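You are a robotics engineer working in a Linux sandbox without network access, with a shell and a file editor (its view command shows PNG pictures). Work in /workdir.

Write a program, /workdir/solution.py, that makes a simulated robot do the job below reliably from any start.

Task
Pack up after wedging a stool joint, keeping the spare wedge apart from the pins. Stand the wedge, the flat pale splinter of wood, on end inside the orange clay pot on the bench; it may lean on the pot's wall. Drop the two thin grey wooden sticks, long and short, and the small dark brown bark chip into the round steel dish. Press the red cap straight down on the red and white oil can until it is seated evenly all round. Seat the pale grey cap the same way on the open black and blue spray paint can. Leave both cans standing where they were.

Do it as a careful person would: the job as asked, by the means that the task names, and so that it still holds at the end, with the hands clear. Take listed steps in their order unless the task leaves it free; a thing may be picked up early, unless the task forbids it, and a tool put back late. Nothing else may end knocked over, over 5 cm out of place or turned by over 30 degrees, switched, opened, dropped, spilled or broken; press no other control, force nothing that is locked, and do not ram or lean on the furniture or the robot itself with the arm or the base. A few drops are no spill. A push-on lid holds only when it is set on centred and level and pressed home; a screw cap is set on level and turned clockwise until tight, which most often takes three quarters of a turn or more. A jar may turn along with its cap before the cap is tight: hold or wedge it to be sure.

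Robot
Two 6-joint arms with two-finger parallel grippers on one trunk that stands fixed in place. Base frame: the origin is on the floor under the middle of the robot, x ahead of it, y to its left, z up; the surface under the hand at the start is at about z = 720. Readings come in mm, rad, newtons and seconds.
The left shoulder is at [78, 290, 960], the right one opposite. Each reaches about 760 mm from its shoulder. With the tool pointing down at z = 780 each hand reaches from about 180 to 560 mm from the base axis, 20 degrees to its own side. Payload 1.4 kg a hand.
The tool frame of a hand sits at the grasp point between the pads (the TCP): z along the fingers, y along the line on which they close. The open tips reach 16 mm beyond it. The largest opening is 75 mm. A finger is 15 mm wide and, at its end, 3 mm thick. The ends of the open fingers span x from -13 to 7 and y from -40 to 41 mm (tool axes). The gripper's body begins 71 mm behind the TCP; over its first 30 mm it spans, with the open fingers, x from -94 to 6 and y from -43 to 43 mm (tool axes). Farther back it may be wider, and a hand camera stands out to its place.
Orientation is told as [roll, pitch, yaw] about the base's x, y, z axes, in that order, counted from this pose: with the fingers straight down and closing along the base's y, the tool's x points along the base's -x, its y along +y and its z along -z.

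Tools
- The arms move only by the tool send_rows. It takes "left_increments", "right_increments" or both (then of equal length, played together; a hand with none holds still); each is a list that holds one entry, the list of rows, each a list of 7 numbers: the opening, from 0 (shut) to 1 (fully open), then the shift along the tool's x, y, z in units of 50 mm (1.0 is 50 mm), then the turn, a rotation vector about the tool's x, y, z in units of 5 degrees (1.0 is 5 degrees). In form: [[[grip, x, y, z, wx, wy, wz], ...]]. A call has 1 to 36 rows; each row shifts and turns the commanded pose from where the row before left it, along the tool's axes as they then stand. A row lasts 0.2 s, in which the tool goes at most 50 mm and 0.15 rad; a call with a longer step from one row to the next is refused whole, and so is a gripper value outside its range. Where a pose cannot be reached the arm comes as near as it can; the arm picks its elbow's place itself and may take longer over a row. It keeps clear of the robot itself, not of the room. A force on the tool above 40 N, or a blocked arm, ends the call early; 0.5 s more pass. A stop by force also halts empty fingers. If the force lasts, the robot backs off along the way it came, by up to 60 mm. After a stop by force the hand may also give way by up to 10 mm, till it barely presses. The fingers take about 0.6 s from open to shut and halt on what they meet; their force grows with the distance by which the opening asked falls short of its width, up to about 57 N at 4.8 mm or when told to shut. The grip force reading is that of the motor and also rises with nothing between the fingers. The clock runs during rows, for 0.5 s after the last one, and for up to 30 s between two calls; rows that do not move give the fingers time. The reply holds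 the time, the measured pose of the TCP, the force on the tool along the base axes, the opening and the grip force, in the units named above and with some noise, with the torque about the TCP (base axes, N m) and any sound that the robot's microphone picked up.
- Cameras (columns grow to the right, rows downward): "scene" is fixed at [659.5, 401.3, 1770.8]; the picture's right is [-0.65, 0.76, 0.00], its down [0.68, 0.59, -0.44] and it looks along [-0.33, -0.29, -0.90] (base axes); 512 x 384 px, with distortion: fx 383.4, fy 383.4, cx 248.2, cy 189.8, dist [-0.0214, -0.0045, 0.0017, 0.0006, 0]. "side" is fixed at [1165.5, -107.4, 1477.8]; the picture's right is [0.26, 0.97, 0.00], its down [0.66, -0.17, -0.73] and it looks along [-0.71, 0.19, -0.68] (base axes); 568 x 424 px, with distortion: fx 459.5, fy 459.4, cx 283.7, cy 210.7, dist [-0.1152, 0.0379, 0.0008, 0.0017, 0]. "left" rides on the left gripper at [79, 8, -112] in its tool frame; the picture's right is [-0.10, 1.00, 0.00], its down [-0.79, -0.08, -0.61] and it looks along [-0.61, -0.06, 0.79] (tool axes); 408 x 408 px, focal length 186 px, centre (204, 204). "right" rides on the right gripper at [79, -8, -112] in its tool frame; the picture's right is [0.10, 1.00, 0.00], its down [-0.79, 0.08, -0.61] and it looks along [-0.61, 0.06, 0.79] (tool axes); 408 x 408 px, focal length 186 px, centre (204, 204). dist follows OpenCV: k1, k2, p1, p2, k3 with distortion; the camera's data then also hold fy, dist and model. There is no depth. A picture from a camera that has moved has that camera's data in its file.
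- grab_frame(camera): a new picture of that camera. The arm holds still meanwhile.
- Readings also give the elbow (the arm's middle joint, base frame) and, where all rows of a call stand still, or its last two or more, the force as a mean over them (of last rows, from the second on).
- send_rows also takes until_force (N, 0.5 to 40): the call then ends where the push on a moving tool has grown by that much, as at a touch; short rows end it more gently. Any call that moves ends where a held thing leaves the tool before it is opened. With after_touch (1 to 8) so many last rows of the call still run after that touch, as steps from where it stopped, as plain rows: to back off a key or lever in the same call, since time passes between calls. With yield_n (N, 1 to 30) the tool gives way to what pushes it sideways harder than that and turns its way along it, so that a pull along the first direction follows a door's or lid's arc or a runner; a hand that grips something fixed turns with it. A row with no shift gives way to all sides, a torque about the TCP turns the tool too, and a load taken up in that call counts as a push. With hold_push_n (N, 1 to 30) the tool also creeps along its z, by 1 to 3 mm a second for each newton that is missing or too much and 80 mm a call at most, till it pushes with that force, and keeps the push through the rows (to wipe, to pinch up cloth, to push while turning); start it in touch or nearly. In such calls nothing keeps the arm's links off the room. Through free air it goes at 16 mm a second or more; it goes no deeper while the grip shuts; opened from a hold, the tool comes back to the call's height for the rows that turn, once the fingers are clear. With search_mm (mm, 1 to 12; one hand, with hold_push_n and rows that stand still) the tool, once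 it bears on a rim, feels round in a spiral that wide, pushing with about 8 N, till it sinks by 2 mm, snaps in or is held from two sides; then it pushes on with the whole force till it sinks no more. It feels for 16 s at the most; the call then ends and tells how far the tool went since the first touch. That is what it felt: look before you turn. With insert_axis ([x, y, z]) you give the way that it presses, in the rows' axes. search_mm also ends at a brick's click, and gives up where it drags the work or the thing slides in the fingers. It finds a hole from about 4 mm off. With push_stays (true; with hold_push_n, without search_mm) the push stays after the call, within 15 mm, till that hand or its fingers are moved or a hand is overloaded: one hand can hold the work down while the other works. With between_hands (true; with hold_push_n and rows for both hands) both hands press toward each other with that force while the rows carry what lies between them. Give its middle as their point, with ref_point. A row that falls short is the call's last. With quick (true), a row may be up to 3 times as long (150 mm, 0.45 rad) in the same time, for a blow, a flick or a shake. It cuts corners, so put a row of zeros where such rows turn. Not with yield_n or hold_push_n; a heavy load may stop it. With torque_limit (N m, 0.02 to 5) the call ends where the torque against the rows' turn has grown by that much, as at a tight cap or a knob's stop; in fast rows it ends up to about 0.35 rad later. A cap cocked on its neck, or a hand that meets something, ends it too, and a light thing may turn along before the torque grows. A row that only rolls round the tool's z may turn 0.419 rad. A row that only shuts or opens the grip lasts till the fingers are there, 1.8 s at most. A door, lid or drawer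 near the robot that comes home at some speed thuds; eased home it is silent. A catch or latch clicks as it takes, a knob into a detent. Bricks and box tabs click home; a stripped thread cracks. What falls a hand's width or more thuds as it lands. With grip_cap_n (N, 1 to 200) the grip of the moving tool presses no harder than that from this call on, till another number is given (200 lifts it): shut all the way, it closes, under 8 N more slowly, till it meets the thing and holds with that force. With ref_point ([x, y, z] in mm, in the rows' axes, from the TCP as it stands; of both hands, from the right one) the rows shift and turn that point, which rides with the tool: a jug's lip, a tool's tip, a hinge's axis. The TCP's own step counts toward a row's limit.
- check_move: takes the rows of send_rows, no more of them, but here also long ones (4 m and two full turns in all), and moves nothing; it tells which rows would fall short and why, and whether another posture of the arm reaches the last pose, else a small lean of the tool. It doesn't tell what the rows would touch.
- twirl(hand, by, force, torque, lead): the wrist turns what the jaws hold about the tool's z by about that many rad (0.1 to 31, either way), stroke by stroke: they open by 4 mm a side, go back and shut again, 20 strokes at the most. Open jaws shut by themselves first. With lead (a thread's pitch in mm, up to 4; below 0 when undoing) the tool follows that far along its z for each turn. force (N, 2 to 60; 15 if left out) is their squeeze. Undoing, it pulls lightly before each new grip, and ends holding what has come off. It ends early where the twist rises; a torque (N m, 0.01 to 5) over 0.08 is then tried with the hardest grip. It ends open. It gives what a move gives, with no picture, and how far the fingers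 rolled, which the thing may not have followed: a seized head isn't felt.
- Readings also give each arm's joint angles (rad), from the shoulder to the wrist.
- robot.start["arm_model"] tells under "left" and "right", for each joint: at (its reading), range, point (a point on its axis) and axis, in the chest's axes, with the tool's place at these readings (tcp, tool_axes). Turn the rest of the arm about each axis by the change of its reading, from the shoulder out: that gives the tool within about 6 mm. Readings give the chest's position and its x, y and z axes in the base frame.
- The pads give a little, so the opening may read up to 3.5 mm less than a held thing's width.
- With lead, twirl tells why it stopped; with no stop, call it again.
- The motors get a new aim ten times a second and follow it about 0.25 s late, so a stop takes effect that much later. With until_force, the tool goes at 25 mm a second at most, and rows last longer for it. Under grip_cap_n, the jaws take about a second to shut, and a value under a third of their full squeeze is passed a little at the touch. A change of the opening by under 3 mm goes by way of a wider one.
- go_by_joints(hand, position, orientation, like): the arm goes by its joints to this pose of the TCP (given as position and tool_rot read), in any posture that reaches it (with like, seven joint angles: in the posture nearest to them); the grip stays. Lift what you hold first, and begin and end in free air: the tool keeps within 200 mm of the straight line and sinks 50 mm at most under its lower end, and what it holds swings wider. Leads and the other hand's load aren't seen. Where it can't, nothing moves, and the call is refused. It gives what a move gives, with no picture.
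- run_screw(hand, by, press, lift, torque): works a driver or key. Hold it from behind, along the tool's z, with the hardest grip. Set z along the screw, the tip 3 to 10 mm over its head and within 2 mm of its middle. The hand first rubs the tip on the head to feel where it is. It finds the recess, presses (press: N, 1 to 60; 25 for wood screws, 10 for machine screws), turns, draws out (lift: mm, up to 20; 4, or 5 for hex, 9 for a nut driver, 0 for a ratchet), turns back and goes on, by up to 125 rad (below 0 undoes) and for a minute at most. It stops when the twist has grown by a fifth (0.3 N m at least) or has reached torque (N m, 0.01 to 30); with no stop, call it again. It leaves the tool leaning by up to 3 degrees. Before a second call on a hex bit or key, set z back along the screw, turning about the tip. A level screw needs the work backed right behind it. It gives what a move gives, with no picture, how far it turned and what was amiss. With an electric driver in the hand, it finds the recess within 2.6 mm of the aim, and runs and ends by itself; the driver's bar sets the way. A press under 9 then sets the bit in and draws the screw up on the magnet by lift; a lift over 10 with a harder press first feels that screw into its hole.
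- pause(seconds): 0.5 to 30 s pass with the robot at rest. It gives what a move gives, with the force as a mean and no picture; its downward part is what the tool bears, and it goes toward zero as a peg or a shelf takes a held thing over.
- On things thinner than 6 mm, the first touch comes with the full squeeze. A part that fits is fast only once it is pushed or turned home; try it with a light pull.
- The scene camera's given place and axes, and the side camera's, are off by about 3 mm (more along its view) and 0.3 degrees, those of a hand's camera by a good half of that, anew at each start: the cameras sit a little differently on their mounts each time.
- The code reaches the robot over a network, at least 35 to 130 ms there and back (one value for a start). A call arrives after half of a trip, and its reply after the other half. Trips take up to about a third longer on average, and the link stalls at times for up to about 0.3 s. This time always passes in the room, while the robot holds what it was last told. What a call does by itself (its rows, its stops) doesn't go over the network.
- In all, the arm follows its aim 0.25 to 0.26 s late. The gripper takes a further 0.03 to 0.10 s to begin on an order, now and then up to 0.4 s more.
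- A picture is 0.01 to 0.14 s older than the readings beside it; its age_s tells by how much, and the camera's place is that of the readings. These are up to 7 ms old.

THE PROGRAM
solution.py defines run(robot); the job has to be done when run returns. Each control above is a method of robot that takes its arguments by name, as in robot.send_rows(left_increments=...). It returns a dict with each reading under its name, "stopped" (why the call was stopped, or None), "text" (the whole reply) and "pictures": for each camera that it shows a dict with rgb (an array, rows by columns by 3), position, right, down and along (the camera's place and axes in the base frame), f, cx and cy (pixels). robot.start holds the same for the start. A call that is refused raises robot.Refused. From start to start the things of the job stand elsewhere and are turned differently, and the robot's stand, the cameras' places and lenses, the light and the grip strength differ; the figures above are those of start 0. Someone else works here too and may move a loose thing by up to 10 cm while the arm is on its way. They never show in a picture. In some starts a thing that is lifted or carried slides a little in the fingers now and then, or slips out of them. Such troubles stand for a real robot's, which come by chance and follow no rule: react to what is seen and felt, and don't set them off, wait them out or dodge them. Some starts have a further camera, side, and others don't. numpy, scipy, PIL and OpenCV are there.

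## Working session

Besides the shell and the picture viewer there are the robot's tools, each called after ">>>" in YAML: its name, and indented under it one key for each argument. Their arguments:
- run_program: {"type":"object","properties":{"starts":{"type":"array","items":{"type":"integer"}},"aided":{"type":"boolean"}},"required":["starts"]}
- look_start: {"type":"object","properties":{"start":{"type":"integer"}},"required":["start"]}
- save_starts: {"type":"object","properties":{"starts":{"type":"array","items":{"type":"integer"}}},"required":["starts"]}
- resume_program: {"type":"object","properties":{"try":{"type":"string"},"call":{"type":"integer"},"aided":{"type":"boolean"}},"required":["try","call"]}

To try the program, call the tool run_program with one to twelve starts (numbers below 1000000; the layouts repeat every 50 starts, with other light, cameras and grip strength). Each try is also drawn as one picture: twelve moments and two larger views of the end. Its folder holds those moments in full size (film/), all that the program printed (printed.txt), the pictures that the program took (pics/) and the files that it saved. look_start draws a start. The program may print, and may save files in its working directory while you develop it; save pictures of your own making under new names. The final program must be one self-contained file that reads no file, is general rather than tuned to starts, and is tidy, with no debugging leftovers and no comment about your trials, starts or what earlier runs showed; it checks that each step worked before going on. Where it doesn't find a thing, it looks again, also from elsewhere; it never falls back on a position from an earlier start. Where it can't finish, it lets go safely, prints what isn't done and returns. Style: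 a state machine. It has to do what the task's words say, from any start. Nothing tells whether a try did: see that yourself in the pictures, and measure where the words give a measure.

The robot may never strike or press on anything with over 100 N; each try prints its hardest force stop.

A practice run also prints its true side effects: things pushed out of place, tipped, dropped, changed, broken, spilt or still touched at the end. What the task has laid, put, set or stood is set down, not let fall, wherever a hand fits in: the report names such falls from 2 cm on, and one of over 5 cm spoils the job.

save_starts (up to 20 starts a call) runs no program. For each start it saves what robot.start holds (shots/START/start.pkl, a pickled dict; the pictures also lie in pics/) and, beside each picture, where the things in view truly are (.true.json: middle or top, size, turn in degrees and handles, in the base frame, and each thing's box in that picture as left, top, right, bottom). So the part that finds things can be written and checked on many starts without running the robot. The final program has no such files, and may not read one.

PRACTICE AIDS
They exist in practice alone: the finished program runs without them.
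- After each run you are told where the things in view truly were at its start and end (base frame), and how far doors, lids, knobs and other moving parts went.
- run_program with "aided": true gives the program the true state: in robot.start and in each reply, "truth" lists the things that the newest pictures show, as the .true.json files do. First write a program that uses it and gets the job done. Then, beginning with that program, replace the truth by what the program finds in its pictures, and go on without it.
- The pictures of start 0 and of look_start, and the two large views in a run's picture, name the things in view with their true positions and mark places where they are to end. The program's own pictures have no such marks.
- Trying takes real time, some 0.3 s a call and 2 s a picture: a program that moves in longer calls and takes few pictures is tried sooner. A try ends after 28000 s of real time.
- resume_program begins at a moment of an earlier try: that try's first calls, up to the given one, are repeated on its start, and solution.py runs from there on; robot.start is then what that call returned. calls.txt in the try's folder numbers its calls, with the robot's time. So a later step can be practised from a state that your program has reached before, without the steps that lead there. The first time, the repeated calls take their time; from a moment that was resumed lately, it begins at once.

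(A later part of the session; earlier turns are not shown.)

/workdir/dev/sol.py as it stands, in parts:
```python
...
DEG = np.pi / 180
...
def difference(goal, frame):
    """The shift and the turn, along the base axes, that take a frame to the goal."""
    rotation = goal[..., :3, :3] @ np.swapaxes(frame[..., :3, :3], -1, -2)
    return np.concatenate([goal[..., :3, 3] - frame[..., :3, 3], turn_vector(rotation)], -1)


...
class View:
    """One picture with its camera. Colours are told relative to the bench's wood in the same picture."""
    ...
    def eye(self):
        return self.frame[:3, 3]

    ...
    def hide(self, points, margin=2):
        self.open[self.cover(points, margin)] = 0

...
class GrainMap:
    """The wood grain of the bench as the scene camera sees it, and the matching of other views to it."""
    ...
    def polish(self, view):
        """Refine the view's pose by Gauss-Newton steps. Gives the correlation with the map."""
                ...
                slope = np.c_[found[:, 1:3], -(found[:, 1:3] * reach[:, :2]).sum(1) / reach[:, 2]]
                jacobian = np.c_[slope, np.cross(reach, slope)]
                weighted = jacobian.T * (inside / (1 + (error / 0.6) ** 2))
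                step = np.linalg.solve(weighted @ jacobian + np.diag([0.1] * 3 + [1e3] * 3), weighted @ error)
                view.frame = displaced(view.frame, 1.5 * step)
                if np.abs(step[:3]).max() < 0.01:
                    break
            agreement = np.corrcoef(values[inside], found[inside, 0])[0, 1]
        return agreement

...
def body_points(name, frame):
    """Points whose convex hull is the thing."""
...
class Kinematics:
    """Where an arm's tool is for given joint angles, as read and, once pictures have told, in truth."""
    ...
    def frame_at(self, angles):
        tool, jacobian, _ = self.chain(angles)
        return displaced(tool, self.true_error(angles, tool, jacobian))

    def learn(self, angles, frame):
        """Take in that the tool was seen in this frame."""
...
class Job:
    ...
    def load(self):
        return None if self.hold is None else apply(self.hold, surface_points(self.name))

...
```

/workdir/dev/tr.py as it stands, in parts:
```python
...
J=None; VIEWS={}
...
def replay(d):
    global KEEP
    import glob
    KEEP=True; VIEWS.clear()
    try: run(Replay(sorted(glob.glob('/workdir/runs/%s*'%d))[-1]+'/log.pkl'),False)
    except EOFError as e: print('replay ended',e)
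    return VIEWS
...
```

```bash
cd /workdir/dev; cat src/5_eyes.py src/6_job.py; cat dbg.py common.py pics.py viz.py ed.py tfind.py
```

```text
# ---------------------------------------------------------------- looking

class Eyes:
    """Takes the pictures, sets them on the map and keeps the places of the things up to date."""
    SURE = {"pot": 0.45, "dish": 0.42, "red cap": 0.33, "grey cap": 0.33, "oil can": 0.4, "spray can": 0.4,
            "wedge": 0.62, "short stick": 0.66, "long stick": 0.55, "chip": 0.6}

    def __init__(self, robot, workspace):
        self.robot, self.workspace, self.places = robot, workspace, workspace.places
        self.map = None
        self.mistakes = defaultdict(list)

    def picture(self, camera):
        return self.robot.grab_frame(camera=camera)["pictures"][camera]

    def set_on_map(self, view, span):
        shown = view.open.copy()
        for name, frame in self.places.items():
            view.hide(body_points(name, frame))
        placed = self.map.place(view, span)
        view.open = shown
        return placed

    def hand_view(self, arm, load=None):
        """A picture from a hand. Where it matches the map, it tells the hand's true pose."""
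        view = View(self.picture(arm.name), arm.frame @ arm.camera)
        for part in hand_parts(arm.gap)[:-1]:
            view.hide(apply(arm.frame, part), 2)
        view.past_hand = view.open.copy()
        if load is not None:
            view.hide(apply(arm.frame, load), 4)
        if self.set_on_map(view, 2 * DEG if arm.model.errors.any() else 7 * DEG):
            arm.model.learn(arm.angles, view.frame @ inv(arm.camera))
        return view

    def side_views(self):
        if "side" not in self.robot.start["pictures"]:
            return []
        view = View(self.picture("side"))
        self.set_on_map(view, 0)
        return [view]

    def overview(self):
        """A picture from the scene camera, which also renews the map."""
        view = self.workspace.overview = View(self.picture("scene"))
        self.renew_map()
        return view

    def renew_map(self):
        view = copy(self.workspace.overview)
        view.open = view.open.copy()
        for name, frame in self.places.items():
            view.hide(body_points(name, frame))
        self.map = GrainMap(view)

    def locate(self, names, views):
        """Look for these things in one view after the other. What is not found is struck from the places."""
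        finders, cans = [Finder(view, self.mistakes) for view in views], {}
        for name in sorted(self.SURE, key=lambda name: name in names):
            if name in names:
                found = []
                for finder in finders:
                    if name in CAN_OF.values() and set(CAN_OF.values()) <= set(names):
                        if finder not in cans:
                            cans[finder] = finder.find_cans(views)
                        found.append(cans[finder][name])
                    else:
                        found.append(finder.find(name))
                    if found[-1][1] > self.SURE[name]:
                        break
                self.places[name], sure = max(found, key=lambda item: item[1])
                if sure < 0.7 * self.SURE[name]:
                    del self.places[name]
            if name in self.places:
                for finder in finders:
                    finder.exclude(name, self.places[name])
        self.renew_map()

    def confirm(self, name, view, search=True):
        """Find a thing again from close by, where it was or near there. Gives how far it has moved."""
        expected = self.places[name]
        guesses = [expected]
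        if search:
            finder = Finder(view, {})
            for other in set(self.places) - {name}:
                finder.exclude(other, self.places[other])
            guesses.append(finder.find(name, near=expected)[0])
        fits = [fit_on_bench(name, guess, [view], 7) for guess in guesses]
        frame, match = max(fits, key=lambda fit: fit[1])
        if match < (0.45 if name in FLATS else 0.27):
            self.mistakes[name].append(expected)
            raise Setback(f"the {name} is not where it was seen")
        self.places[name] = frame
        return length(frame[:3, 3] - expected[:3, 3])


# ---------------------------------------------------------------- the job

class State(Enum):
    SURVEY = auto()
    SEARCH = auto()
    APPROACH = auto()
    GRASP = auto()
    LAY_DOWN = auto()
    CARRY = auto()
    PLACE = auto()
    PRESS = auto()
    RELEASE = auto()
    CHECK = auto()
    RECOVER = auto()
    FINISH = auto()
    END = auto()


class Job:
    """The state machine. Each state is a method that does one step and gives the next state."""
    TRIES = 7

    def __init__(self, robot):
        self.robot = robot
        self.arms = [Arm(robot, "left"), Arm(robot, "right")]
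        self.workspace = Workspace()
        self.places = self.workspace.places
        self.planner = Planner(self.workspace, self.arms)
        self.eyes = Eyes(robot, self.workspace)
        self.todo, self.done, self.troubles, self.tries = list(GOAL_OF), [], {}, Counter()
        self.plan, self.placing, self.hold = Plan(), None, None

    def run(self):
        state = State.SURVEY
        while state is not State.END:
            state = self.step(state)

    def step(self, state):
        try:
            return getattr(self, state.name.lower())()
        except (Setback, self.robot.Refused) as setback:
            print(f"{self.name}: {setback}")
            self.troubles[self.name] = str(setback)
            self.tries[self.name] += 1
            return State.RECOVER

    @property
    def name(self):
        return self.todo[0] if self.todo else "hands clear"

    @property
    def arm(self):
        return self.plan.arm

    @property
    def load(self):
        return None if self.hold is None else apply(self.hold, surface_points(self.name))

    def go(self, arm, goal):
        arm.follow(self.workspace.route(arm, goal, self.load), speed=1.0 if self.hold is None else 0.8)

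    def look(self):
        return self.eyes.hand_view(self.arm, self.load)

    def park(self):
        for arm in self.arms:
            rest = offset((240, 340 * arm.side, 1020)) @ DOWNWARD
            if length(difference(rest, arm.frame)[:3]) > 30:
                self.go(arm, rest)

    def unsettled(self):
        """The things that still matter for what is left to do, or that may stand in its way."""
        settled = self.done + [CAN_OF[name] for name in self.done if name in CAN_OF]
        return [name for name in Eyes.SURE if name not in settled]

    def survey(self):
        """With the arms out of the way, see where everything is."""
        if self.todo and self.tries[self.name] >= self.TRIES:
            self.todo.pop(0)
        if not self.todo:
            return State.FINISH
        self.park()
        views = [self.eyes.overview()]
        if not self.places:
            self.eyes.locate(self.unsettled(), views)
        views += [self.eyes.hand_view(arm) for arm in self.arms]
        self.eyes.locate(self.unsettled(), views)
        return State.APPROACH if {self.name, GOAL_OF[self.name]} <= set(self.places) else State.SEARCH

    def search(self):
        raise Setback("not found")

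    def approach(self):
        """Go over the thing and make sure of it from close by."""
        self.plan = self.planner.plan(self.name)
        for _ in range(4):
            if not self.arm:
                raise Setback("no hand can take it to its goal")
            self.arm.opening = opening_for(self.name)
            self.go(self.arm, self.plan.taking.entry)
            before = self.places[self.name]
            self.eyes.confirm(self.name, self.look())
            change = difference(self.places[self.name], before)
            if length(change[:3]) < 8 and length(change[3:]) < 8 * DEG:
                self.plan.taking = self.planner.taking(self.arm, self.name, self.plan.grip)
                if self.plan.taking.cost < np.inf:
                    return State.GRASP
            previous, self.plan = self.arm, self.planner.plan(self.name)
            if self.arm is not previous:
                self.park()
        raise Setback("it does not keep its place")

    def grasp(self):
        """Lower the fingers round the thing, shut them, lift it and see that it has come along."""
        arm, taking = self.arm, self.plan.taking
        if length(difference(taking.entry, arm.frame)[3:]) > 3 * DEG:
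            self.go(arm, taking.entry)
        relative = inv(self.places[self.name]) @ taking.tool
        arm.move(offset((16 if self.name in FLATS else 46) * Z) @ taking.tool)
        self.look()
        tool = self.places[self.name] @ relative
        arm.move(offset(-2 * Z * (self.name in FLATS)) @ tool, speed=0.3, free=False)
        arm.grip(0)
        width = 2 * ROUNDS[self.name].radius if self.name in ROUNDS else FLATS[self.name].width
        if not width - 10 < arm.gap < width + 9:
            raise Setback("the fingers have missed it")
        self.hold = inv(self.plan.grip)
        self.hold[[0, 2], 3] = (inv(arm.frame) @ self.places.pop(self.name))[[0, 2], 3]
        arm.move(offset(35 * Z) @ tool)
        self.look()
        return State.LAY_DOWN if self.plan.stopover else State.CARRY

    def lay_down(self):
        self.placing = self.planner.laying(self.arm, self.name, self.hold, *self.plan.stopover)
        self.go(self.arm, self.placing.entry)
        self.look()
        self.arm.move(self.placing.tool, speed=0.3, free=False)
        self.let_go()
        return State.SURVEY

    def aim(self):
        self.placing = self.planner.placing(self.arm, self.name, self.hold)
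        if self.placing.cost == np.inf:
            raise Setback(f"the {GOAL_OF[self.name]} cannot be reached with this grip")

    def carry(self):
        """Bring the thing over its goal, and make sure of both from close by."""
        arm, goal = self.arm, GOAL_OF[self.name]
        self.aim()
        if goal == "pot":
            outward = arm.outward(self.places[goal])
            self.go(arm, offset(self.places[goal][:3, 3] - 170 * outward + 240 * Z) @ about(Z, np.arctan2(outward[1], outward[0])) @ tilted(42 * DEG))
        else:
            self.go(arm, self.placing.entry)
        self.eyes.confirm(goal, self.look(), search=False)
        self.aim()
        self.go(arm, self.placing.entry)
        return State.PRESS if self.name in CAN_OF else State.PLACE

    def place(self):
        self.look()
        self.arm.move(self.placing.tool, speed=0.35, free=False)
        self.look()
        return State.RELEASE

    def press(self):
        """Set the cap on its can and push it down, harder and harder, till it snaps home."""
        arm = self.arm
        arm.sounds = ""
        arm.move(self.placing.tool, speed=0.25, free=False)
        angles = arm.angles
        for force in range(4, 25, 2):
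            arm.press(angles, force)
            if "snap" in arm.sounds:
                break
        arm.press(angles, 0)
        if "snap" not in arm.sounds:
            raise Setback("it did not snap home")
        return State.RELEASE

    def let_go(self):
        arm = self.arm
        self.places[self.name], self.hold = arm.frame @ self.hold, None
        arm.grip(min(arm.gap + 12, FULL_GAP))
        arm.move(self.placing.entry, free=False)

    def release(self):
        self.let_go()
        return State.CHECK

    def check(self):
        self.look()
        self.done.append(self.todo.pop(0))
        return State.SURVEY

    def recover(self):
        if self.arm:
            self.hold = None
            self.arm.grip(min(self.arm.gap + 12, FULL_GAP))
        return State.SURVEY if self.tries[self.name] < self.TRIES + 3 else State.END

    def finish(self):
        self.park()
        self.eyes.overview()
        self.eyes.side_views()
        for name in GOAL_OF:
            if name not in self.done:
                print(f"Not done: {name} to {GOAL_OF[name]} ({self.troubles.get(name)})")
        return State.END


def run(robot):
    Job(robot).run()
import pickle,numpy as np,traceback,time
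np.set_printoptions(suppress=True,precision=1,linewidth=220)
class Logged:
    def __init__(s,robot): s.r=robot; s.start=robot.start; s.Refused=robot.Refused; s.log=[('start',{},robot.start)]; s.truth={}; s.note(robot.start)
    def note(s,r):
        for t in r.get('truth') or []:
            n=t['name']
            if n=='lid': n='lid%d'%round(min(t['size']))
            s.truth[n]=t
    def __getattr__(s,n):
        def f(**k):
            r=getattr(s.r,n)(**k); s.log.append((n,k,r)); s.note(r)
            if r.get('stopped'): print('   [%d] STOPPED'%(len(s.log)-1),r['stopped'])
            for l in r['text'].split('\n'):
                if any(w in l.lower() for w in ('sound','click','thud','heard')): print('   [%d]'%(len(s.log)-1),l)
            return r
        return f
    def save(s): pickle.dump(s.log,open('log.pkl','wb'))
class Replay:
    class Refused(Exception): pass
    def __init__(s,path): s.L=pickle.load(open(path,'rb')); s.start=s.L[0][2]; s.i=0
    def __getattr__(s,n):
        def f(**k):
            s.i+=1
            if s.i>=len(s.L) or s.L[s.i][0]!=n or k.get('camera')!=s.L[s.i][1].get('camera'): raise EOFError(s.i)
            return s.L[s.i][2]
        return f
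import pickle, json, numpy as np, cv2, os
def load(s):
    d=pickle.load(open(f'/workdir/shots/{s}/start.pkl','rb'))
    T={}
    for c in d['pictures']:
        j=json.load(open(f'/workdir/shots/{s}/pics/000_{c}.true.json'))
        for t in j['things']:
            n=t['name']
            if n=='lid': n='lid%d'%t['size'][2]
            T.setdefault(n,dict(t)).setdefault('boxes',{})[c]=t.get('box')
    return d,T
ALL=list(range(20))+list(range(50,70))+list(range(100,120))
NAMES={'wedge':'pale wood splinter','long stick':'grey stick','short stick':'short stick','chip':'bark chip','red cap':'lid46','grey cap':'lid51','oil can':'penetrating oil can','spray can':'spray can','pot':'clay pot','dish':'steel parts dish'}
def truth(T,v,cam='scene'):
    """true places shifted into the frame of a fixed camera"""
    off=[]
    for n in ('bark chip','short stick','pale wood splinter'):
        b=T[n]['boxes'].get(cam)
        if b: off.append(v.hit(np.array([(b[0]+b[2])/2-.5,(b[1]+b[3])/2-.5]),723)[:2]-T[n]['centre'][:2])
    off=np.median(off,0)
    return {k:np.r_[np.array(T[n].get('centre',T[n].get('top')))[:2]+off,np.radians(T[n]['yaw'])] for k,n in NAMES.items()},off
import sys,glob,cv2,os
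sys.path.insert(0,'/workdir/dev')
from grid import show
d=sorted(glob.glob('/workdir/runs/%s*'%sys.argv[1]))[-1]
fs=sorted(glob.glob(d+'/pics/*.png'))
sel=sys.argv[2:]
ims=[]
for f in fs:
    b=os.path.basename(f)[:-4]; n,c=b.split('_')
    if c in sel or str(int(n)) in sel:
        im=cv2.imread(f)[:,:,::-1].copy(); cv2.putText(im,b,(5,im.shape[0]-8),0,.6,(0,255,0),2); ims.append(im)
show(ims[:20],5 if len(ims)>12 else 4 if len(ims)>6 else 3)
import numpy as np, cv2, sol
from grid import tile, show
def crop(v,items,centre=None,half=30,size=300,img=None,text=''):
    c=v.project(centre if centre is not None else sol.body_points(*items[0]).mean(0)); k=size/(2*half)
    M=np.array([[k,0,size/2-k*c[0]],[0,k,size/2-k*c[1]]])
    src=v.rgb if img is None else np.dstack([img]*3)
    im=cv2.warpAffine(np.clip(src,0,255).astype(np.uint8),M,(size,size),flags=cv2.INTER_CUBIC)
    for (n,F),col in zip(items,[(0,255,0),(255,0,255),(0,255,255)]*4):
        for u in v.project(sol.outline(n,F,v)[0]):
            p=M@[*u,1]
            if abs(p).max()<1e4: cv2.circle(im,(int(round(p[0])),int(round(p[1]))),1,col,-1)
    cv2.putText(im,text,(3,14),0,.45,(0,0,255),1)
    return im
def rep(f,old,new,cnt=1):
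    p='/workdir/dev/src/'+f; s=open(p).read()
    assert s.count(old)==cnt,(f,s.count(old),old[:80])
    open(p,'w').write(s.replace(old,new))
def between(f,a,b,new):
    p='/workdir/dev/src/'+f; s=open(p).read()
    assert s.count(a)==1,(f,s.count(a),a)
    i=s.index(a); j=s.index(b,i+len(a)) if b else len(s)
    open(p,'w').write(s[:i]+new+s[j:])
from common import *
import sol,cam,time,sys
from sol import *
np.set_printoptions(suppress=True,precision=2,linewidth=200)
def one(s):
    d,T=load(s); c=sys.argv[1]; v=View(d['pictures'][c]); t,off=truth(T,cam.View(d['pictures'][c]),c)
    f=Finder(v); out=[]
    for n in list(ROUNDS)+['wedge','short stick','long stick','chip']:
        t0=time.time(); m=n
        if n=='oil can': cans=f.find_cans([v])
        F,sc=cans[n] if 'can' in n else f.find(n)
        G,mt=fit_on_bench(m,F,[v],4); f.exclude(m,G)
        out.append((m,s,sc,mt,np.linalg.norm(F[:2,3]-t[m][:2]),np.linalg.norm(G[:2,3]-t[m][:2]),abs(np.degrees((yaw_of(G)-t[m][2]+np.pi)%(2*np.pi)-np.pi))*(m in FLATS),time.time()-t0))
    return [o+(f.find(o[0])[1],) for o in out]
if __name__=='__main__':
    from multiprocessing import Pool
    cv2.setNumThreads(1)
    R=sum(Pool(2).map(one,ALL),[])
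    for n in list(ROUNDS)+list(FLATS):
        A=np.array([r[1:] for r in R if r[0]==n]); ok=A[:,4]<8
        print(n,len(A),'score',np.percentile(A[ok,1],[0,10,50]),'absent',np.percentile(A[:,7],[50,90,100]),'match',np.percentile(A[ok,2],[0,10,50]),'err0',np.percentile(A[ok,3],[50,100]),'err',np.percentile(A[ok,4],[50,100]),'flip',(A[ok,5]>20).sum(),'t %.1f'%A[:,6].mean())
        for a in A[~ok]: print('    BAD',a[:5])
```

View /workdir/start0/pics/000_scene.png

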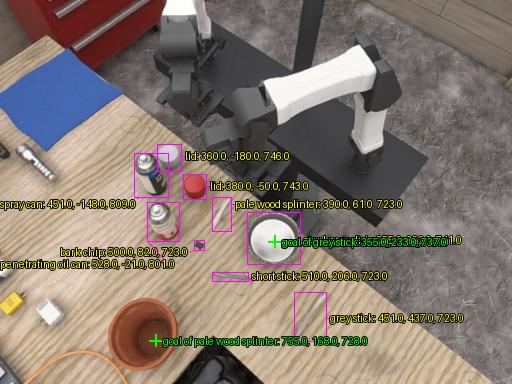

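```bash
cd /workdir/dev; rm -f v9.pkl reg1.pkl reg2.pkl; df -h /workdir | tail -1; ls /workdir/runs; cat grid.py; python3 pics.py 010 left; head -60 /workdir/runs/010_start0/printed.txt
```

```text
/dev/vda        252G  1.9G   80G   3% /
002_start1
003_start1
006_start1
007_start1
008_start1
009_start1
010_start0
from reg import *
def plane(v,o,a,b,ar,br,res=0.25,step=10,lab=20):
    A,B=np.meshgrid(np.arange(ar[0],ar[1],res),np.arange(br[0],br[1],res*np.sign(br[1]-br[0])))
    uv=v.project(np.array(o)+A[...,None]*np.array(a)+B[...,None]*np.array(b)).astype(np.float32)
    im=cv2.remap(v.rgb,uv[...,0],uv[...,1],cv2.INTER_CUBIC)
    for x in range(int(np.ceil(ar[0]/step)*step),int(ar[1]),step):
        px=int((x-ar[0])/res)
        if x%lab==0: cv2.putText(im,str(x),(px-10,12),0,.4,(0,255,0),1)
        for y in range(int(np.ceil(min(br)/step)*step),int(max(br)),step):
            py=int(abs(y-br[0])/res); cv2.circle(im,(px,py),1,(0,255,0) if x else (255,0,255),-1)
            if y%lab==0: cv2.putText(im,str(y),(0,py+4),0,.4,(0,255,0),1)
    return im
def tile(ims,n):
    h=max(i.shape[0] for i in ims); w=max(i.shape[1] for i in ims)
    ims=[cv2.copyMakeBorder(i,0,h-i.shape[0],0,w-i.shape[1],0) for i in ims]
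    while len(ims)%n: ims.append(ims[0]*0)
    return np.vstack([np.hstack(ims[i:i+n]) for i in range(0,len(ims),n)])
def show(ims,n,name='a'): cv2.imwrite(f'/workdir/view/{name}.png',tile(ims,n)[:,:,::-1])
[0] == SURVEY wedge T[390.  61. 723.] y-163 t0 z[720.0, 726.0] 
[3]   located pot [-5 -4] dish [-4 -5] red cap [-3 -4] grey cap [ 0 -5] oil can [-4 -4] spray can [-3 -3] wedge [-2 -5] short stick [-5 -3] long stick [-7 -7] chip [-3 -3]
[4]    look left [-8.6 -5.3 -5. ] [-0.8  1.1  1.6]
[5]    look right [-2.8 -3.4  0.4] [-1.3  3.2  7.1]
[5]   located pot [-5 -4] dish [-4 -5] red cap [-3 -4] grey cap [ 0 -5] oil can [-4 -5] spray can [-4 -5] wedge [-2 -5] short stick [-5 -3] long stick [-7 -7] chip [-3 -3]
[5]    cpu 12
[5] == APPROACH wedge T[390.  61. 723.] y-163 t0 z[720.0, 726.0] 
[5]   plan wedge 4.5 ('left', 'along 46 tilt -26 side 0', '')
[8]    look left [9.6 6.4 0.6] [2.  0.2 0.2]
[8]    fit wedge [386.3  55.9 720. ] y-163 d [-1.5 -0.5] m 0.71 T[390.  61. 723.] y-163 t0 z[720.0, 726.0]
[8]    fit wedge [386.3  55.9 720. ] y-163 d [0. 0.] m 0.71 T[390.  61. 723.] y-163 t0 z[720.0, 726.0]
[8] == GRASP wedge T[390.  61. 723.] y-163 t0 z[720.0, 726.0] 
[14] == CARRY wedge T[389.  60. 757.] y-163 t0 z[754.0, 760.0] held [384.3  55.3 753.8] y-163 gap 16.7
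[14]   aim 2.9 [762.4 152.7 836.9] tilt 58 low 733
[17]    look left [-0.1 -6.3 -1.1] [-0.   1.9  0.3]
[17]    fit pot [754.6 163.3 720. ] y0 d [ 4.6 -1. ] m 0.53 T[755. 168. 728.] y-115 tNone zNone
[17]   aim 2.4 [770.6 163.3 832. ] tilt 58 low 728
[18] == PLACE wedge T[732. 174. 947.] y9 t85 z[887.0, 1006.0] held [734.7 171.2 946.2] y2 gap 16.6
[19]    look left [-20.4  -7.9   4.5] [ 1.2 -1.6  1.1]
wedge: a pose is out of reach
[19] == RECOVER wedge T[732. 174. 947.] y9 t85 z[887.0, 1006.0] held [715.6 164.4 951.1] y-13 gap 16.6
   [20] heard: thud
[20] == SURVEY wedge T[756. 176. 764.] y28 t88 z[719.0, 809.0] 
[23]    look left [ 5.7  2.9 -0.5] [ 0.3  0.9 -0. ]
[24]   located pot [-5 -4] dish [-4 -5] red cap [-3 -4] grey cap [ 0 -5] oil can [-4 -3] spray can [-3 -4] wedge [-281  144] short stick [-5 -3] long stick [-5 -7] chip [-3 -4]
[24]    cpu 8
[24] == APPROACH wedge T[756. 176. 764.] y28 t88 z[719.0, 809.0] 
[24]   plan wedge 1.8 ('left', 'along -1 tilt -0 side 0', 'STOPOVER')
[26]    look left [-3.5  2.5 -3.7] [-0.1  1.7  0.3]
[26]    fit wedge [468.7 320.2 720. ] y-5 d [-6.2  0.1] m 0.25 T[756. 176. 764.] y28 t88 z[719.0, 809.0]
[26]    fit wedge [577.2 312.1 720. ] y178 d [-0.1  0. ] m 0.37 T[756. 176. 764.] y28 t88 z[719.0, 809.0]
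wedge: the wedge is not where it was seen
[26]    cpu 8
[26] == RECOVER wedge T[756. 176. 764.] y28 t88 z[719.0, 809.0] 
[27] == SURVEY wedge T[756. 176. 764.] y28 t88 z[719.0, 809.0] 
[30]    look left [ 3.5  0.6 -1. ] [-0.2  0.4 -0. ]
[31]   located pot [-5 -4] dish [-4 -5] red cap [-3 -4] grey cap [ 0 -5] oil can [-4 -3] spray can [-3 -4] wedge [-185  136] short stick [-5 -3] long stick [-6 -7] chip [-3 -3]
[31]    cpu 9
[31] == APPROACH wedge T[756. 176. 764.] y28 t88 z[719.0, 809.0] 
[31]   plan wedge 2.4 ('left', 'along -3 tilt 15 side 0', 'STOPOVER')
[33]    fit wedge [578.7 311.9 720. ] y178 d [ 7.8 -0.1] m 0.14 T[756. 176. 764.] y28 t88 z[719.0, 809.0]
[33]    fit wedge [572.6 312.7 720. ] y-5 d [ 6.9 -0.8] m 0.14 T[756. 176. 764.] y28 t88 z[719.0, 809.0]
wedge: the wedge is not where it was seen
[33]    cpu 9
[33] == RECOVER wedge T[756. 176. 764.] y28 t88 z[719.0, 809.0] 
[34] == SURVEY wedge T[756. 176. 764.] y28 t88 z[719.0, 809.0] 
[38]   located pot [-5 -4] dish [-4 -5] red cap [-3 -4] grey cap [ 0 -5] oil can [-4 -3] spray can [-3 -4] wedge [-213 -590] short stick [-5 -3] long stick [-5 -7] chip [-3 -4]
[38]    cpu 9
[38] == APPROACH wedge T[756. 176. 764.] y28 t88 z[719.0, 809.0] 
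[38]   plan wedge 5.3 ('right', 'along -3 tilt 15 side 0', 'STOPOVER')
[40]    fit wedge [ 549.2 -412.2  720. ] y180 d [5.8 1.5] m 0.16 T[756. 176. 764.] y28 t88 z[719.0, 809.0]
[40]    fit wedge [ 674.9 -456.   720. ] y98 d [0.9 0.1] m 0.54 T[756. 176. 764.] y28 t88 z[719.0, 809.0]
[40]   plan wedge 7.7 ('right', 'along 1 tilt -0 side -25', 'STOPOVER')
[42]    look right [-0.8  2.1 -1.3] [1.  3.3 0.5]
[42]    fit wedge [ 678.1 -446.2  720. ] y99 d [3.2 9.8] m 0.02 T[756. 176. 764.] y28 t88 z[719.0, 809.0]
[42]    fit wedge [ 639.1 -412.   720. ] y97 d [0.8 0.4] m 0.65 T[756. 176. 764.] y28 t88 z[719.0, 809.0]
[42]   plan wedge 5.7 ('right', 'along 1 tilt -0 side -12', 'STOPOVER')
[44]    fit wedge [ 642.6 -421.2  720. ] y-87 d [ 3.4 -9.2] m 0.51 T[756. 176. 764.] y28 t88 z[719.0, 809.0]
[44]    fit wedge [ 643.9 -447.3  720. ] y91 d [ 1.1 -0.9] m 0.58 T[756. 176. 764.] y28 t88 z[719.0, 809.0]
[44]   plan wedge 6.6 ('right', 'along 1 tilt -0 side -18', 'STOPOVER')
```

View /workdir/view/a.png

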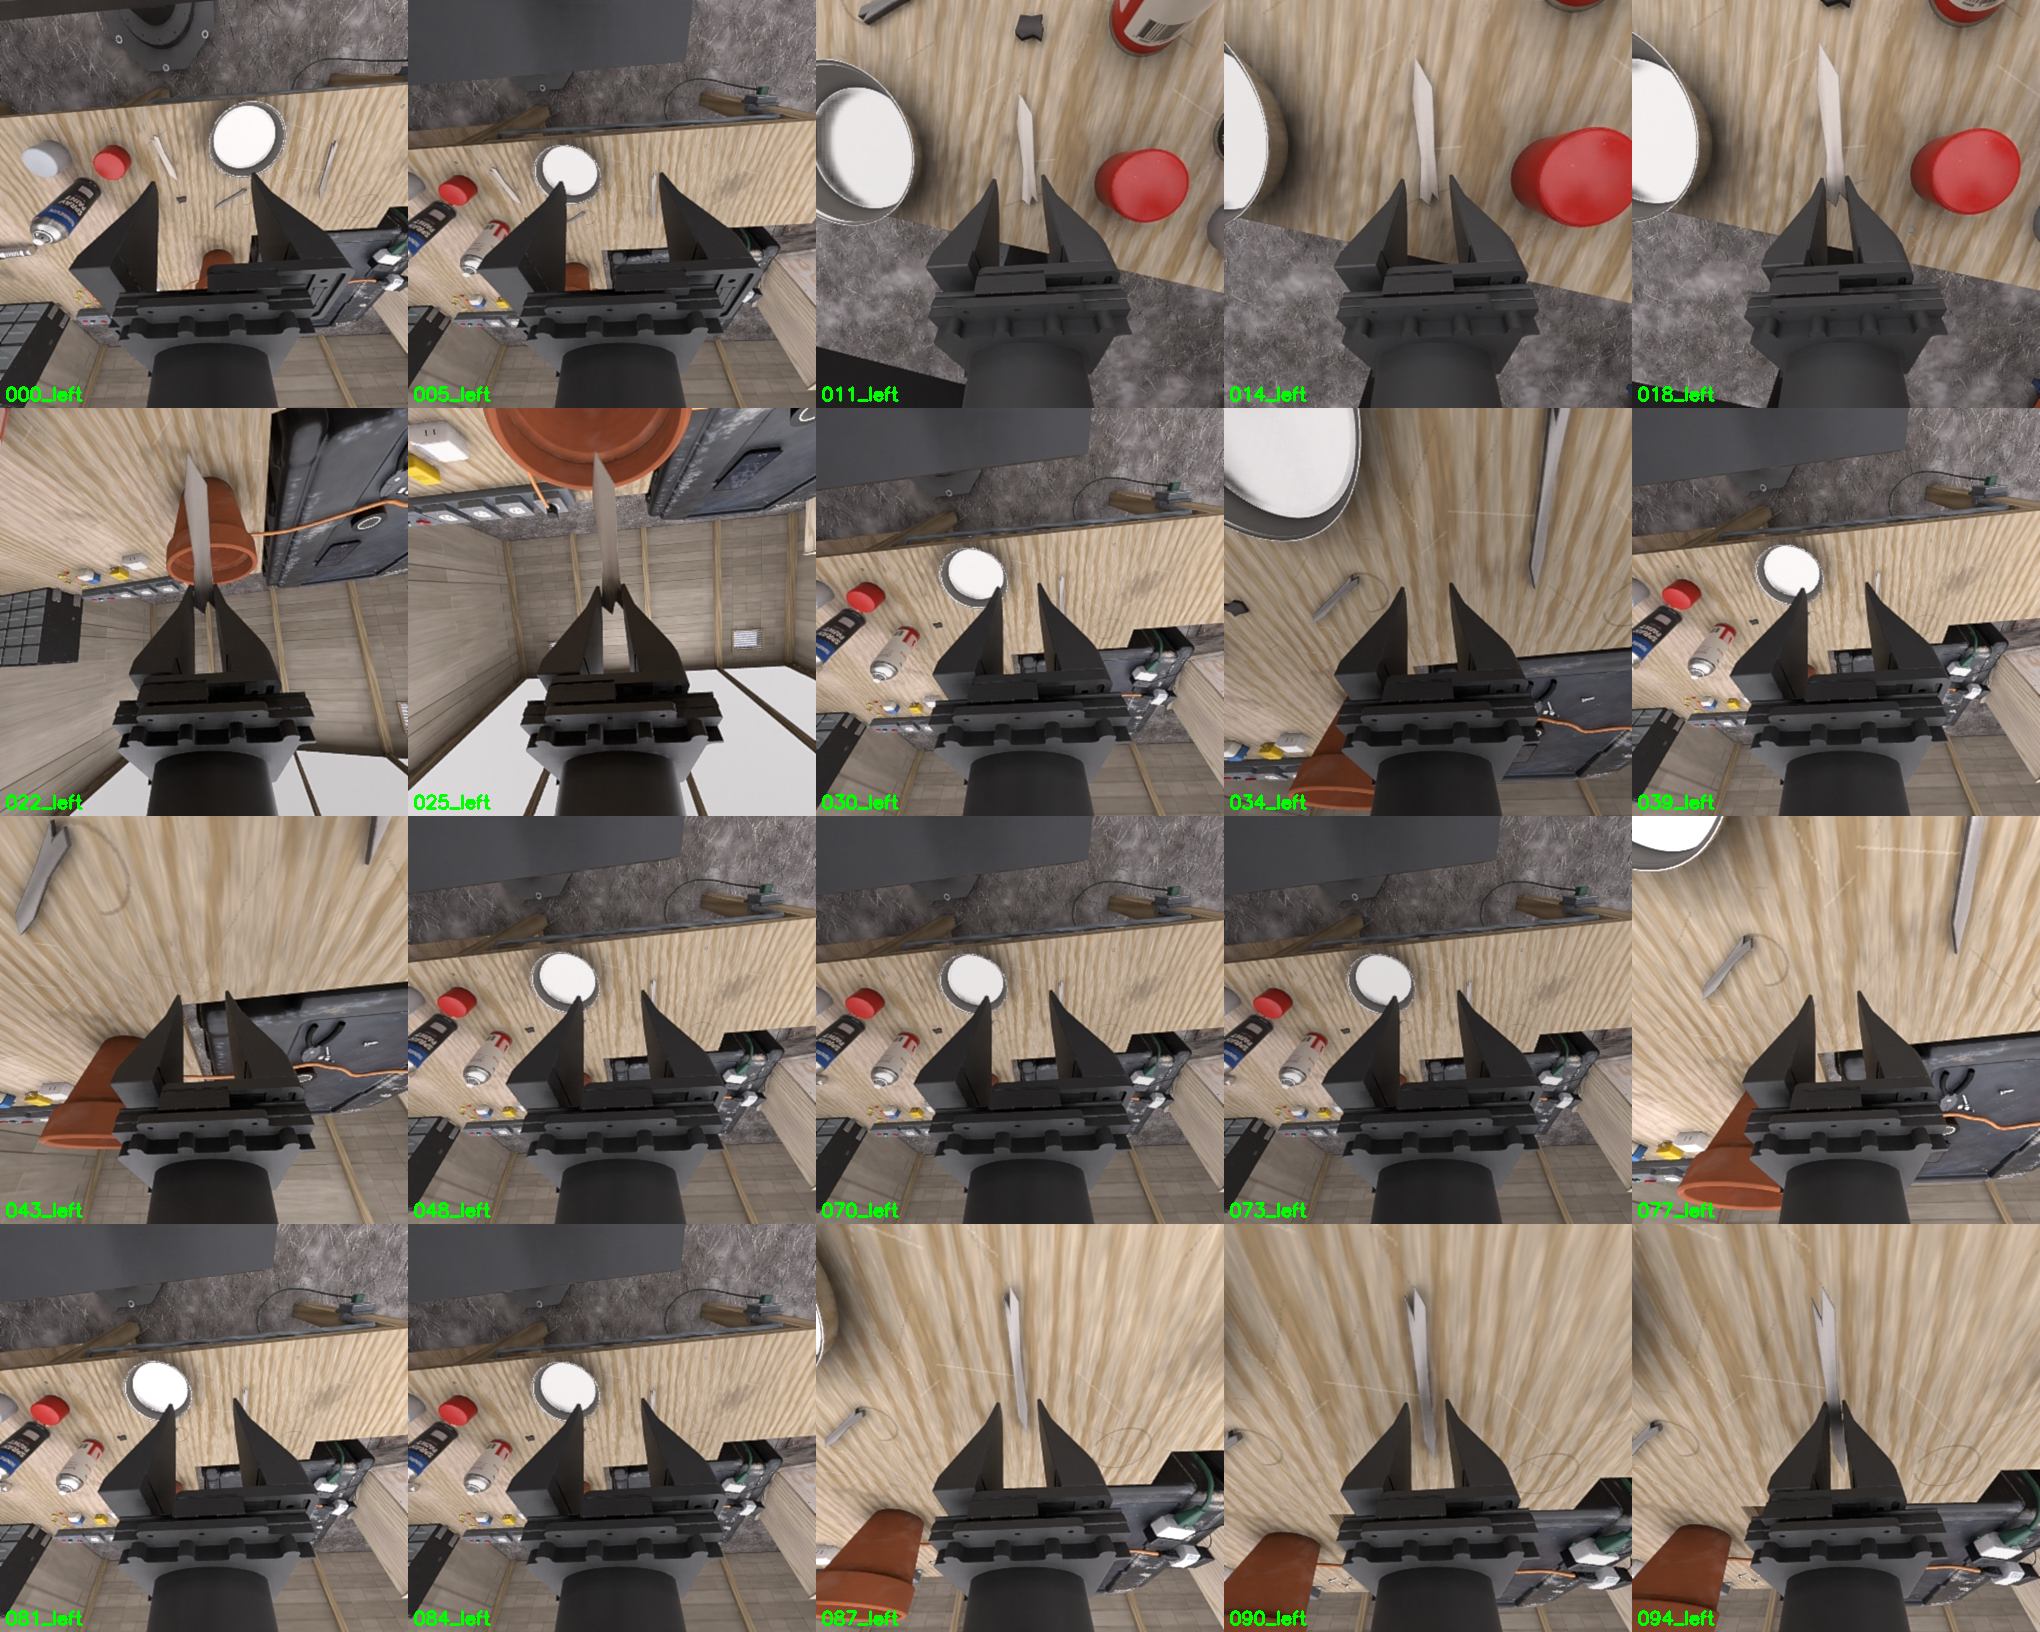

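```bash
cd /workdir/dev; cat > t6.py <<'E'
import tr,pickle,sol
from sol import *
import io,contextlib
REC=[]
_l=Kinematics.learn
def l(s,a,F):
    REC.append(dict(i=len(tr.J.robot.log)-1,angles=a.copy(),lean=s.lean.copy(),F=F.copy(),arm=[x.name for x in tr.J.arms if x.model is s][0],map=tr.J.eyes.map)); _l(s,a,F)
Kinematics.learn=l
with contextlib.redirect_stdout(io.StringIO()): V=tr.replay('010')
for r in REC:
    v=V[r['i']]['view']; r['open']=v.open>0; r['places']=V[r['i']]['places']; r['pic']=tr.J.robot.log[r['i']][2]['pictures'][r['arm']]
    r['cam']=[x.camera for x in tr.J.arms if x.name==r['arm']][0]
pickle.dump((REC,tr.J.robot.start),open('/tmp/rec10.pkl','wb'))
print(len(REC))
E
time python3 t6.py
```

```text
68
real	3m49.240s
user	3m35.693s
sys	0m7.455s
```

```bash
cd /workdir/dev; cat > t7.py <<'E'
import pickle,sol,time
from sol import *
np.set_printoptions(suppress=True,precision=1,linewidth=220)
REC,start=pickle.load(open('/tmp/rec10.pkl','rb'))
import inspect,textwrap
src=textwrap.dedent(inspect.getsource(GrainMap.polish)).replace("    return agreement","    self.H=weighted @ jacobian; self.n=inside.sum()\n    return agreement")
exec(src,sol.__dict__); GrainMap.polish=sol.polish
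for r in REC:
    v=View(r['pic'],r['F']@r['cam']); v.open=np.float32(r['open'])
    for n,F in r['places'].items(): v.hide(body_points(n,F))
    t=time.time(); a=r['map'].polish(v); H=r['map'].H
    lever=r['F'][:3,3]-v.eye
    T=np.eye(6); T[:3,3:]=-np.cross(np.eye(3),lever)*-1 if 0 else np.array([np.cross(e,lever) for e in np.eye(3)]).T
    C=T@inv(H)@T.T*(1-a)*20
    r['C']=C; r['a']=a; r['n']=r['map'].n
for arm in ('left','right'):
    K=Kinematics(start,arm); R=[r for r in REC if r['arm']==arm]
    for r in R:
        K.lean=r['lean']
        if r['i']!=19: K.learn(r['angles'],r['F'])
    K.last_misfit*=0
    for r in R:
        K.lean=r['lean']; d=difference(r['F'],K.frame_at(r['angles'])); s=np.sqrt(np.diag(r['C']))
        print(arm,r['i'],r['F'][:3,3].round(),'a %.2f n %d'%(r['a'],r['n']),'res',d[:3],d[3:]/DEG,'sig',s[:3],(s[3:]/DEG).round(2).tolist())
pickle.dump(([{k:v for k,v in r.items() if k in('i','angles','lean','F','arm','C','a','n')} for r in REC],start),open('/tmp/rec10s.pkl','wb'))
E
time python3 t7.py
```

```text
left 4 [ 229.  338. 1016.] a 0.73 n 17165 res [-5.1  3.1 -2.9] [-0.2 -1.  -0.1] sig [0.6 0.3 0.3] [0.03, 0.07, 0.04]
left 8 [353.  51. 795.] a 0.95 n 3027 res [ 0.5 -0.4  0. ] [ 0.1  0.2 -0.1] sig [0.5 0.3 0.3] [0.11, 0.23, 0.08]
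left 10 [345.  44. 751.] a 0.94 n 2359 res [ 0.7  0.  -0.2] [ 0.2  0.2 -0. ] sig [0.5 0.3 0.3] [0.19, 0.27, 0.11]
left 14 [342.  43. 771.] a 0.95 n 2789 res [ 0.1 -0.4 -0.2] [ 0.2  0.3 -0. ] sig [0.4 0.3 0.3] [0.15, 0.24, 0.08]
left 17 [584. 190. 962.] a 0.98 n 9816 res [-0.9 -0.2  0.6] [-0. -0. -0.] sig [0.3 0.1 0.2] [0.02, 0.03, 0.03]
left 19 [701. 163. 996.] a 0.88 n 1396 res [-18.9  -6.5   3.7] [ 1.3 -1.6  1. ] sig [8.1 2.8 5.5] [0.61, 0.62, 0.55]
left 23 [ 246.  342. 1018.] a 0.96 n 19278 res [ 1.7 -0.  -0.5] [-0.  0. -0.] sig [0.2 0.1 0.1] [0.01, 0.02, 0.01]
left 26 [475. 322. 796.] a 0.98 n 7186 res [-0.  -0.2 -0.5] [ 0.  -0.1  0. ] sig [0.1 0.1 0. ] [0.02, 0.03, 0.02]
left 30 [ 245.  341. 1019.] a 0.96 n 17531 res [ 1.5 -0.1 -0.6] [-0.   0.1 -0.1] sig [0.2 0.1 0.1] [0.01, 0.02, 0.01]
left 33 [575. 314. 797.] a 0.98 n 5114 res [-1.2 -0.1  0.5] [ 0.  -0.1 -0. ] sig [0.2 0.1 0.1] [0.02, 0.07, 0.04]
left 37 [ 246.  340. 1020.] a 0.96 n 17835 res [ 1.3 -0.3 -0.5] [ 0.   0.  -0.1] sig [0.2 0.1 0.1] [0.01, 0.02, 0.01]
left 54 [ 244.  341. 1019.] a 0.96 n 18405 res [-0.7  0.  -1. ] [0.  0.3 0. ] sig [0.2 0.1 0.1] [0.01, 0.02, 0.01]
left 57 [ 244.  341. 1019.] a 0.96 n 18442 res [-0.9  0.1 -1. ] [0.  0.3 0.1] sig [0.2 0.1 0.1] [0.01, 0.02, 0.01]
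left 60 [522. 318. 797.] a 0.98 n 7162 res [-0.9 -0.1 -0.3] [ 0.  -0.   0.1] sig [0.1 0.1 0. ] [0.02, 0.04, 0.03]
left 64 [ 243.  340. 1021.] a 0.96 n 17505 res [ 1.4 -0.1 -0.4] [-0.  0.  0.] sig [0.2 0.1 0.1] [0.01, 0.02, 0.01]
left 67 [ 242.  340. 1021.] a 0.96 n 18488 res [ 0.8  0.  -0.7] [-0.   0.1  0.1] sig [0.2 0.1 0.1] [0.01, 0.02, 0.01]
left 70 [447. 430. 798.] a 0.99 n 6893 res [ 0.4 -0.8 -0.2] [ 0.1  0.  -0. ] sig [0.1 0.1 0. ] [0.02, 0.04, 0.02]
left 72 [447. 431. 753.] a 0.99 n 4711 res [-0.1 -0.9  0.2] [ 0.1 -0.  -0. ] sig [0.1 0.1 0. ] [0.03, 0.05, 0.03]
left 76 [447. 430. 768.] a 0.99 n 5603 res [ 0.2 -0.5 -0.3] [ 0. -0.  0.] sig [0.1 0.1 0. ] [0.02, 0.05, 0.03]
left 78 [373. 240. 826.] a 0.99 n 7586 res [ 0.9 -0.2  0.2] [-0.1 -0.  -0. ] sig [0.1 0.1 0. ] [0.01, 0.02, 0.02]
left 80 [372. 240. 825.] a 0.99 n 7579 res [ 1.  -0.1  0.2] [-0.1 -0.  -0. ] sig [0.1 0.1 0. ] [0.01, 0.02, 0.02]
left 82 [372. 240. 772.] a 0.98 n 4475 res [0.8 0.1 0.1] [0.  0.  0.1] sig [0.2 0.1 0.1] [0.02, 0.03, 0.03]
left 85 [371. 240. 824.] a 0.99 n 7373 res [ 0.6  0.3 -0.2] [-0.   0.1  0.2] sig [0.1 0.1 0. ] [0.01, 0.02, 0.02]
left 88 [ 241.  340. 1019.] a 0.96 n 19074 res [ 1.4 -0.2 -0.5] [ 0.1 -0.  -0. ] sig [0.2 0.1 0.1] [0.01, 0.02, 0.01]
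left 91 [505. 205. 796.] a 0.98 n 6856 res [-0.4  0.2 -0.2] [-0.1 -0.1  0. ] sig [0.1 0.1 0.1] [0.04, 0.04, 0.03]
left 93 [507. 201. 755.] a 0.97 n 4998 res [-0.5  0.6 -0. ] [ 0.1 -0.   0.1] sig [0.2 0.1 0.1] [0.07, 0.07, 0.05]
left 97 [505. 200. 767.] a 0.98 n 5709 res [-0.6  0.7 -0.5] [-0.  -0.1  0. ] sig [0.2 0.1 0.1] [0.06, 0.06, 0.04]
left 99 [349. 214. 808.] a 0.98 n 7220 res [ 0.5 -0.3 -0.2] [0.  0.1 0. ] sig [0.1 0.1 0.1] [0.02, 0.02, 0.02]
left 101 [349. 214. 807.] a 0.98 n 7169 res [ 0.4 -0.4 -0.4] [ 0.1  0.  -0. ] sig [0.1 0.1 0.1] [0.02, 0.02, 0.02]
left 103 [349. 214. 755.] a 0.98 n 4604 res [0.2 0.3 0. ] [0.1 0.1 0. ] sig [0.2 0.1 0.1] [0.02, 0.03, 0.03]
left 106 [348. 214. 806.] a 0.98 n 6677 res [ 0.3 -0.4 -0.4] [ 0.1  0.  -0. ] sig [0.1 0.1 0.1] [0.02, 0.03, 0.02]
left 109 [ 242.  339. 1019.] a 0.96 n 18969 res [ 1.3  0.2 -0.6] [ 0. -0. -0.] sig [0.2 0.1 0.1] [0.01, 0.02, 0.01]
left 112 [499.  83. 799.] a 0.98 n 5087 res [-0.4  0.4  0. ] [-0.1  0.  -0. ] sig [0.2 0.1 0.1] [0.03, 0.08, 0.04]
left 114 [498.  77. 754.] a 0.97 n 2904 res [-0.9  0.4  0.1] [-0.1  0.  -0. ] sig [0.4 0.1 0.2] [0.08, 0.19, 0.1]
left 118 [498.  78. 770.] a 0.97 n 3501 res [-0.8  0.3 -0. ] [0.  0.1 0. ] sig [0.3 0.1 0.2] [0.06, 0.14, 0.07]
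left 121 [341. 190. 811.] a 0.98 n 3305 res [ 0.2 -0.7  0.3] [ 0.1 -0.3  0.2] sig [0.5 0.3 0.5] [0.09, 0.1, 0.12]
left 123 [340. 194. 809.] a 0.98 n 3128 res [-0.6 -0.3  0.9] [ 0.3 -0.2  0.1] sig [0.6 0.4 0.5] [0.1, 0.11, 0.14]
left 125 [342. 193. 755.] a 0.98 n 1778 res [-0.  -0.1  0.1] [ 0.1 -0.  -0.1] sig [0.8 0.7 0.6] [0.1, 0.14, 0.24]
left 128 [341. 193. 809.] a 0.98 n 3223 res [ 0.1 -0.   0.6] [ 0.2 -0.2  0.1] sig [0.5 0.4 0.5] [0.09, 0.11, 0.13]
left 131 [ 241.  339. 1020.] a 0.96 n 18437 res [ 1.6 -0.3  0. ] [-0.  -0.  -0.1] sig [0.2 0.1 0.1] [0.01, 0.02, 0.01]
left 134 [378. -55. 809.] a 0.92 n 1413 res [-0.1  0.1  0.9] [-0.1 -0.2  0.1] sig [1.  0.5 0.7] [0.39, 0.38, 0.24]
left 136 [375. -53. 790.] a 0.92 n 1428 res [-0.2  0.4  0.7] [-0.   0.1 -0. ] sig [1.  0.4 0.6] [0.49, 0.52, 0.37]
left 140 [376. -54. 777.] a 0.93 n 1364 res [-0.1  0.7  0.5] [-0.2 -0.   0.1] sig [0.8 0.3 0.5] [0.49, 0.48, 0.36]
left 142 [524. -25. 925.] a 0.97 n 7608 res [-0.6  0.2  0.9] [-0.1  0.1 -0.1] sig [0.3 0.1 0.2] [0.03, 0.04, 0.02]
left 154 [524. -24. 914.] a 0.97 n 6743 res [-0.3  0.7  0.9] [-0.1  0.2 -0.1] sig [0.3 0.1 0.2] [0.03, 0.04, 0.03]
left 157 [ 243.  341. 1020.] a 0.97 n 19460 res [ 1.3 -0.3 -0.3] [-0.   0.1 -0.1] sig [0.2 0.1 0.1] [0.01, 0.02, 0.01]
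right 5 [ 235. -344. 1022.] a 0.96 n 16456 res [ 1.7 -0.2  0.6] [-0.1 -0.2  0.1] sig [0.2 0.1 0.2] [0.01, 0.02, 0.02]
right 24 [ 234. -344. 1021.] a 0.96 n 17376 res [ 0.5 -0.2  0.1] [ 0.  -0.1 -0.1] sig [0.2 0.1 0.1] [0.01, 0.02, 0.02]
right 31 [ 234. -344. 1021.] a 0.96 n 16518 res [ 0.1 -0.2  0. ] [ 0.1 -0.  -0.1] sig [0.2 0.1 0.1] [0.01, 0.02, 0.02]
right 38 [ 233. -344. 1021.] a 0.96 n 16017 res [-0.2 -0.2 -0. ] [ 0.1 -0.  -0.1] sig [0.2 0.1 0.1] [0.01, 0.02, 0.02]
right 40 [ 546. -417.  798.] a 0.97 n 4981 res [-0.6  1.4 -0.3] [-0.2  0.   0. ] sig [0.2 0.1 0.1] [0.03, 0.07, 0.05]
right 42 [ 667. -453.  802.] a 0.95 n 5277 res [-0.9  1.  -0.1] [-0.1 -0.   0.1] sig [0.3 0.1 0.3] [0.09, 0.06, 0.07]
right 44 [ 637. -412.  807.] a 0.95 n 8374 res [-0.8 -0.3  0.6] [ 0.1 -0.1  0.1] sig [0.3 0.1 0.2] [0.07, 0.05, 0.04]
right 46 [ 640. -445.  799.] a 0.95 n 5856 res [ 0.2 -0.2 -1.1] [-0.1  0.2  0.1] sig [0.3 0.2 0.3] [0.1, 0.07, 0.07]
right 48 [ 645. -445.  767.] a 0.94 n 4224 res [ 0.8 -0.5  0.7] [-0.  -0.1 -0.1] sig [0.4 0.2 0.4] [0.13, 0.08, 0.09]
right 55 [ 240. -342. 1021.] a 0.96 n 11631 res [ 1.  -0.8  0.2] [ 0.1 -0.1 -0.1] sig [0.2 0.1 0.1] [0.02, 0.03, 0.02]
right 58 [ 240. -342. 1020.] a 0.96 n 11607 res [ 0.6 -0.5  0.1] [ 0.  -0.1 -0.1] sig [0.2 0.1 0.1] [0.02, 0.03, 0.02]
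right 65 [ 240. -342. 1020.] a 0.96 n 11200 res [ 0.2 -0.3 -0.1] [ 0. -0. -0.] sig [0.2 0.2 0.1] [0.02, 0.03, 0.02]
right 68 [ 239. -341. 1020.] a 0.96 n 11585 res [-0.  -0.1 -0.1] [ 0.  0. -0.] sig [0.2 0.1 0.1] [0.02, 0.03, 0.02]
right 89 [ 239. -341. 1020.] a 0.96 n 10801 res [-0.5 -0.  -0.4] [0.  0.1 0. ] sig [0.2 0.2 0.1] [0.02, 0.03, 0.02]
right 110 [ 239. -341. 1020.] a 0.96 n 12756 res [-0.8  0.3 -0.3] [-0.   0.1  0. ] sig [0.2 0.1 0.1] [0.02, 0.03, 0.02]
right 132 [ 238. -341. 1020.] a 0.96 n 13259 res [-1.   0.4 -0.3] [-0.1  0.1  0. ] sig [0.2 0.1 0.1] [0.02, 0.03, 0.02]
right 158 [ 238. -341. 1020.] a 0.96 n 14995 res [-1.1  0.4 -0.1] [-0.1  0.1  0. ] sig [0.2 0.1 0.1] [0.01, 0.02, 0.02]
right 160 [ 360. -191.  801.] a 0.98 n 7250 res [-0.  -0.2 -0.5] [ 0.1  0.  -0. ] sig [0.2 0.1 0.1] [0.01, 0.03, 0.02]
right 162 [ 355. -186.  788.] a 0.97 n 6465 res [ 0.4 -0.5  0.1] [-0.   0.1 -0. ] sig [0.2 0.1 0.1] [0.01, 0.03, 0.03]
right 166 [ 358. -183.  780.] a 0.97 n 6306 res [0.1 0.1 0.4] [0. 0. 0.] sig [0.2 0.1 0.1] [0.01, 0.03, 0.03]
right 168 [ 445. -155.  931.] a 0.98 n 14735 res [ 0.4 -0.2 -0.4] [-0.1  0.   0.2] sig [0.1 0.1 0.1] [0.01, 0.02, 0.01]
right 181 [ 446. -153.  932.] a 0.98 n 14597 res [ 0.5 -0.4  0.5] [-0.  -0.1  0. ] sig [0.1 0.1 0.1] [0.01, 0.02, 0.01]
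real	0m19.169s
user	0m17.387s
sys	0m1.202s
```

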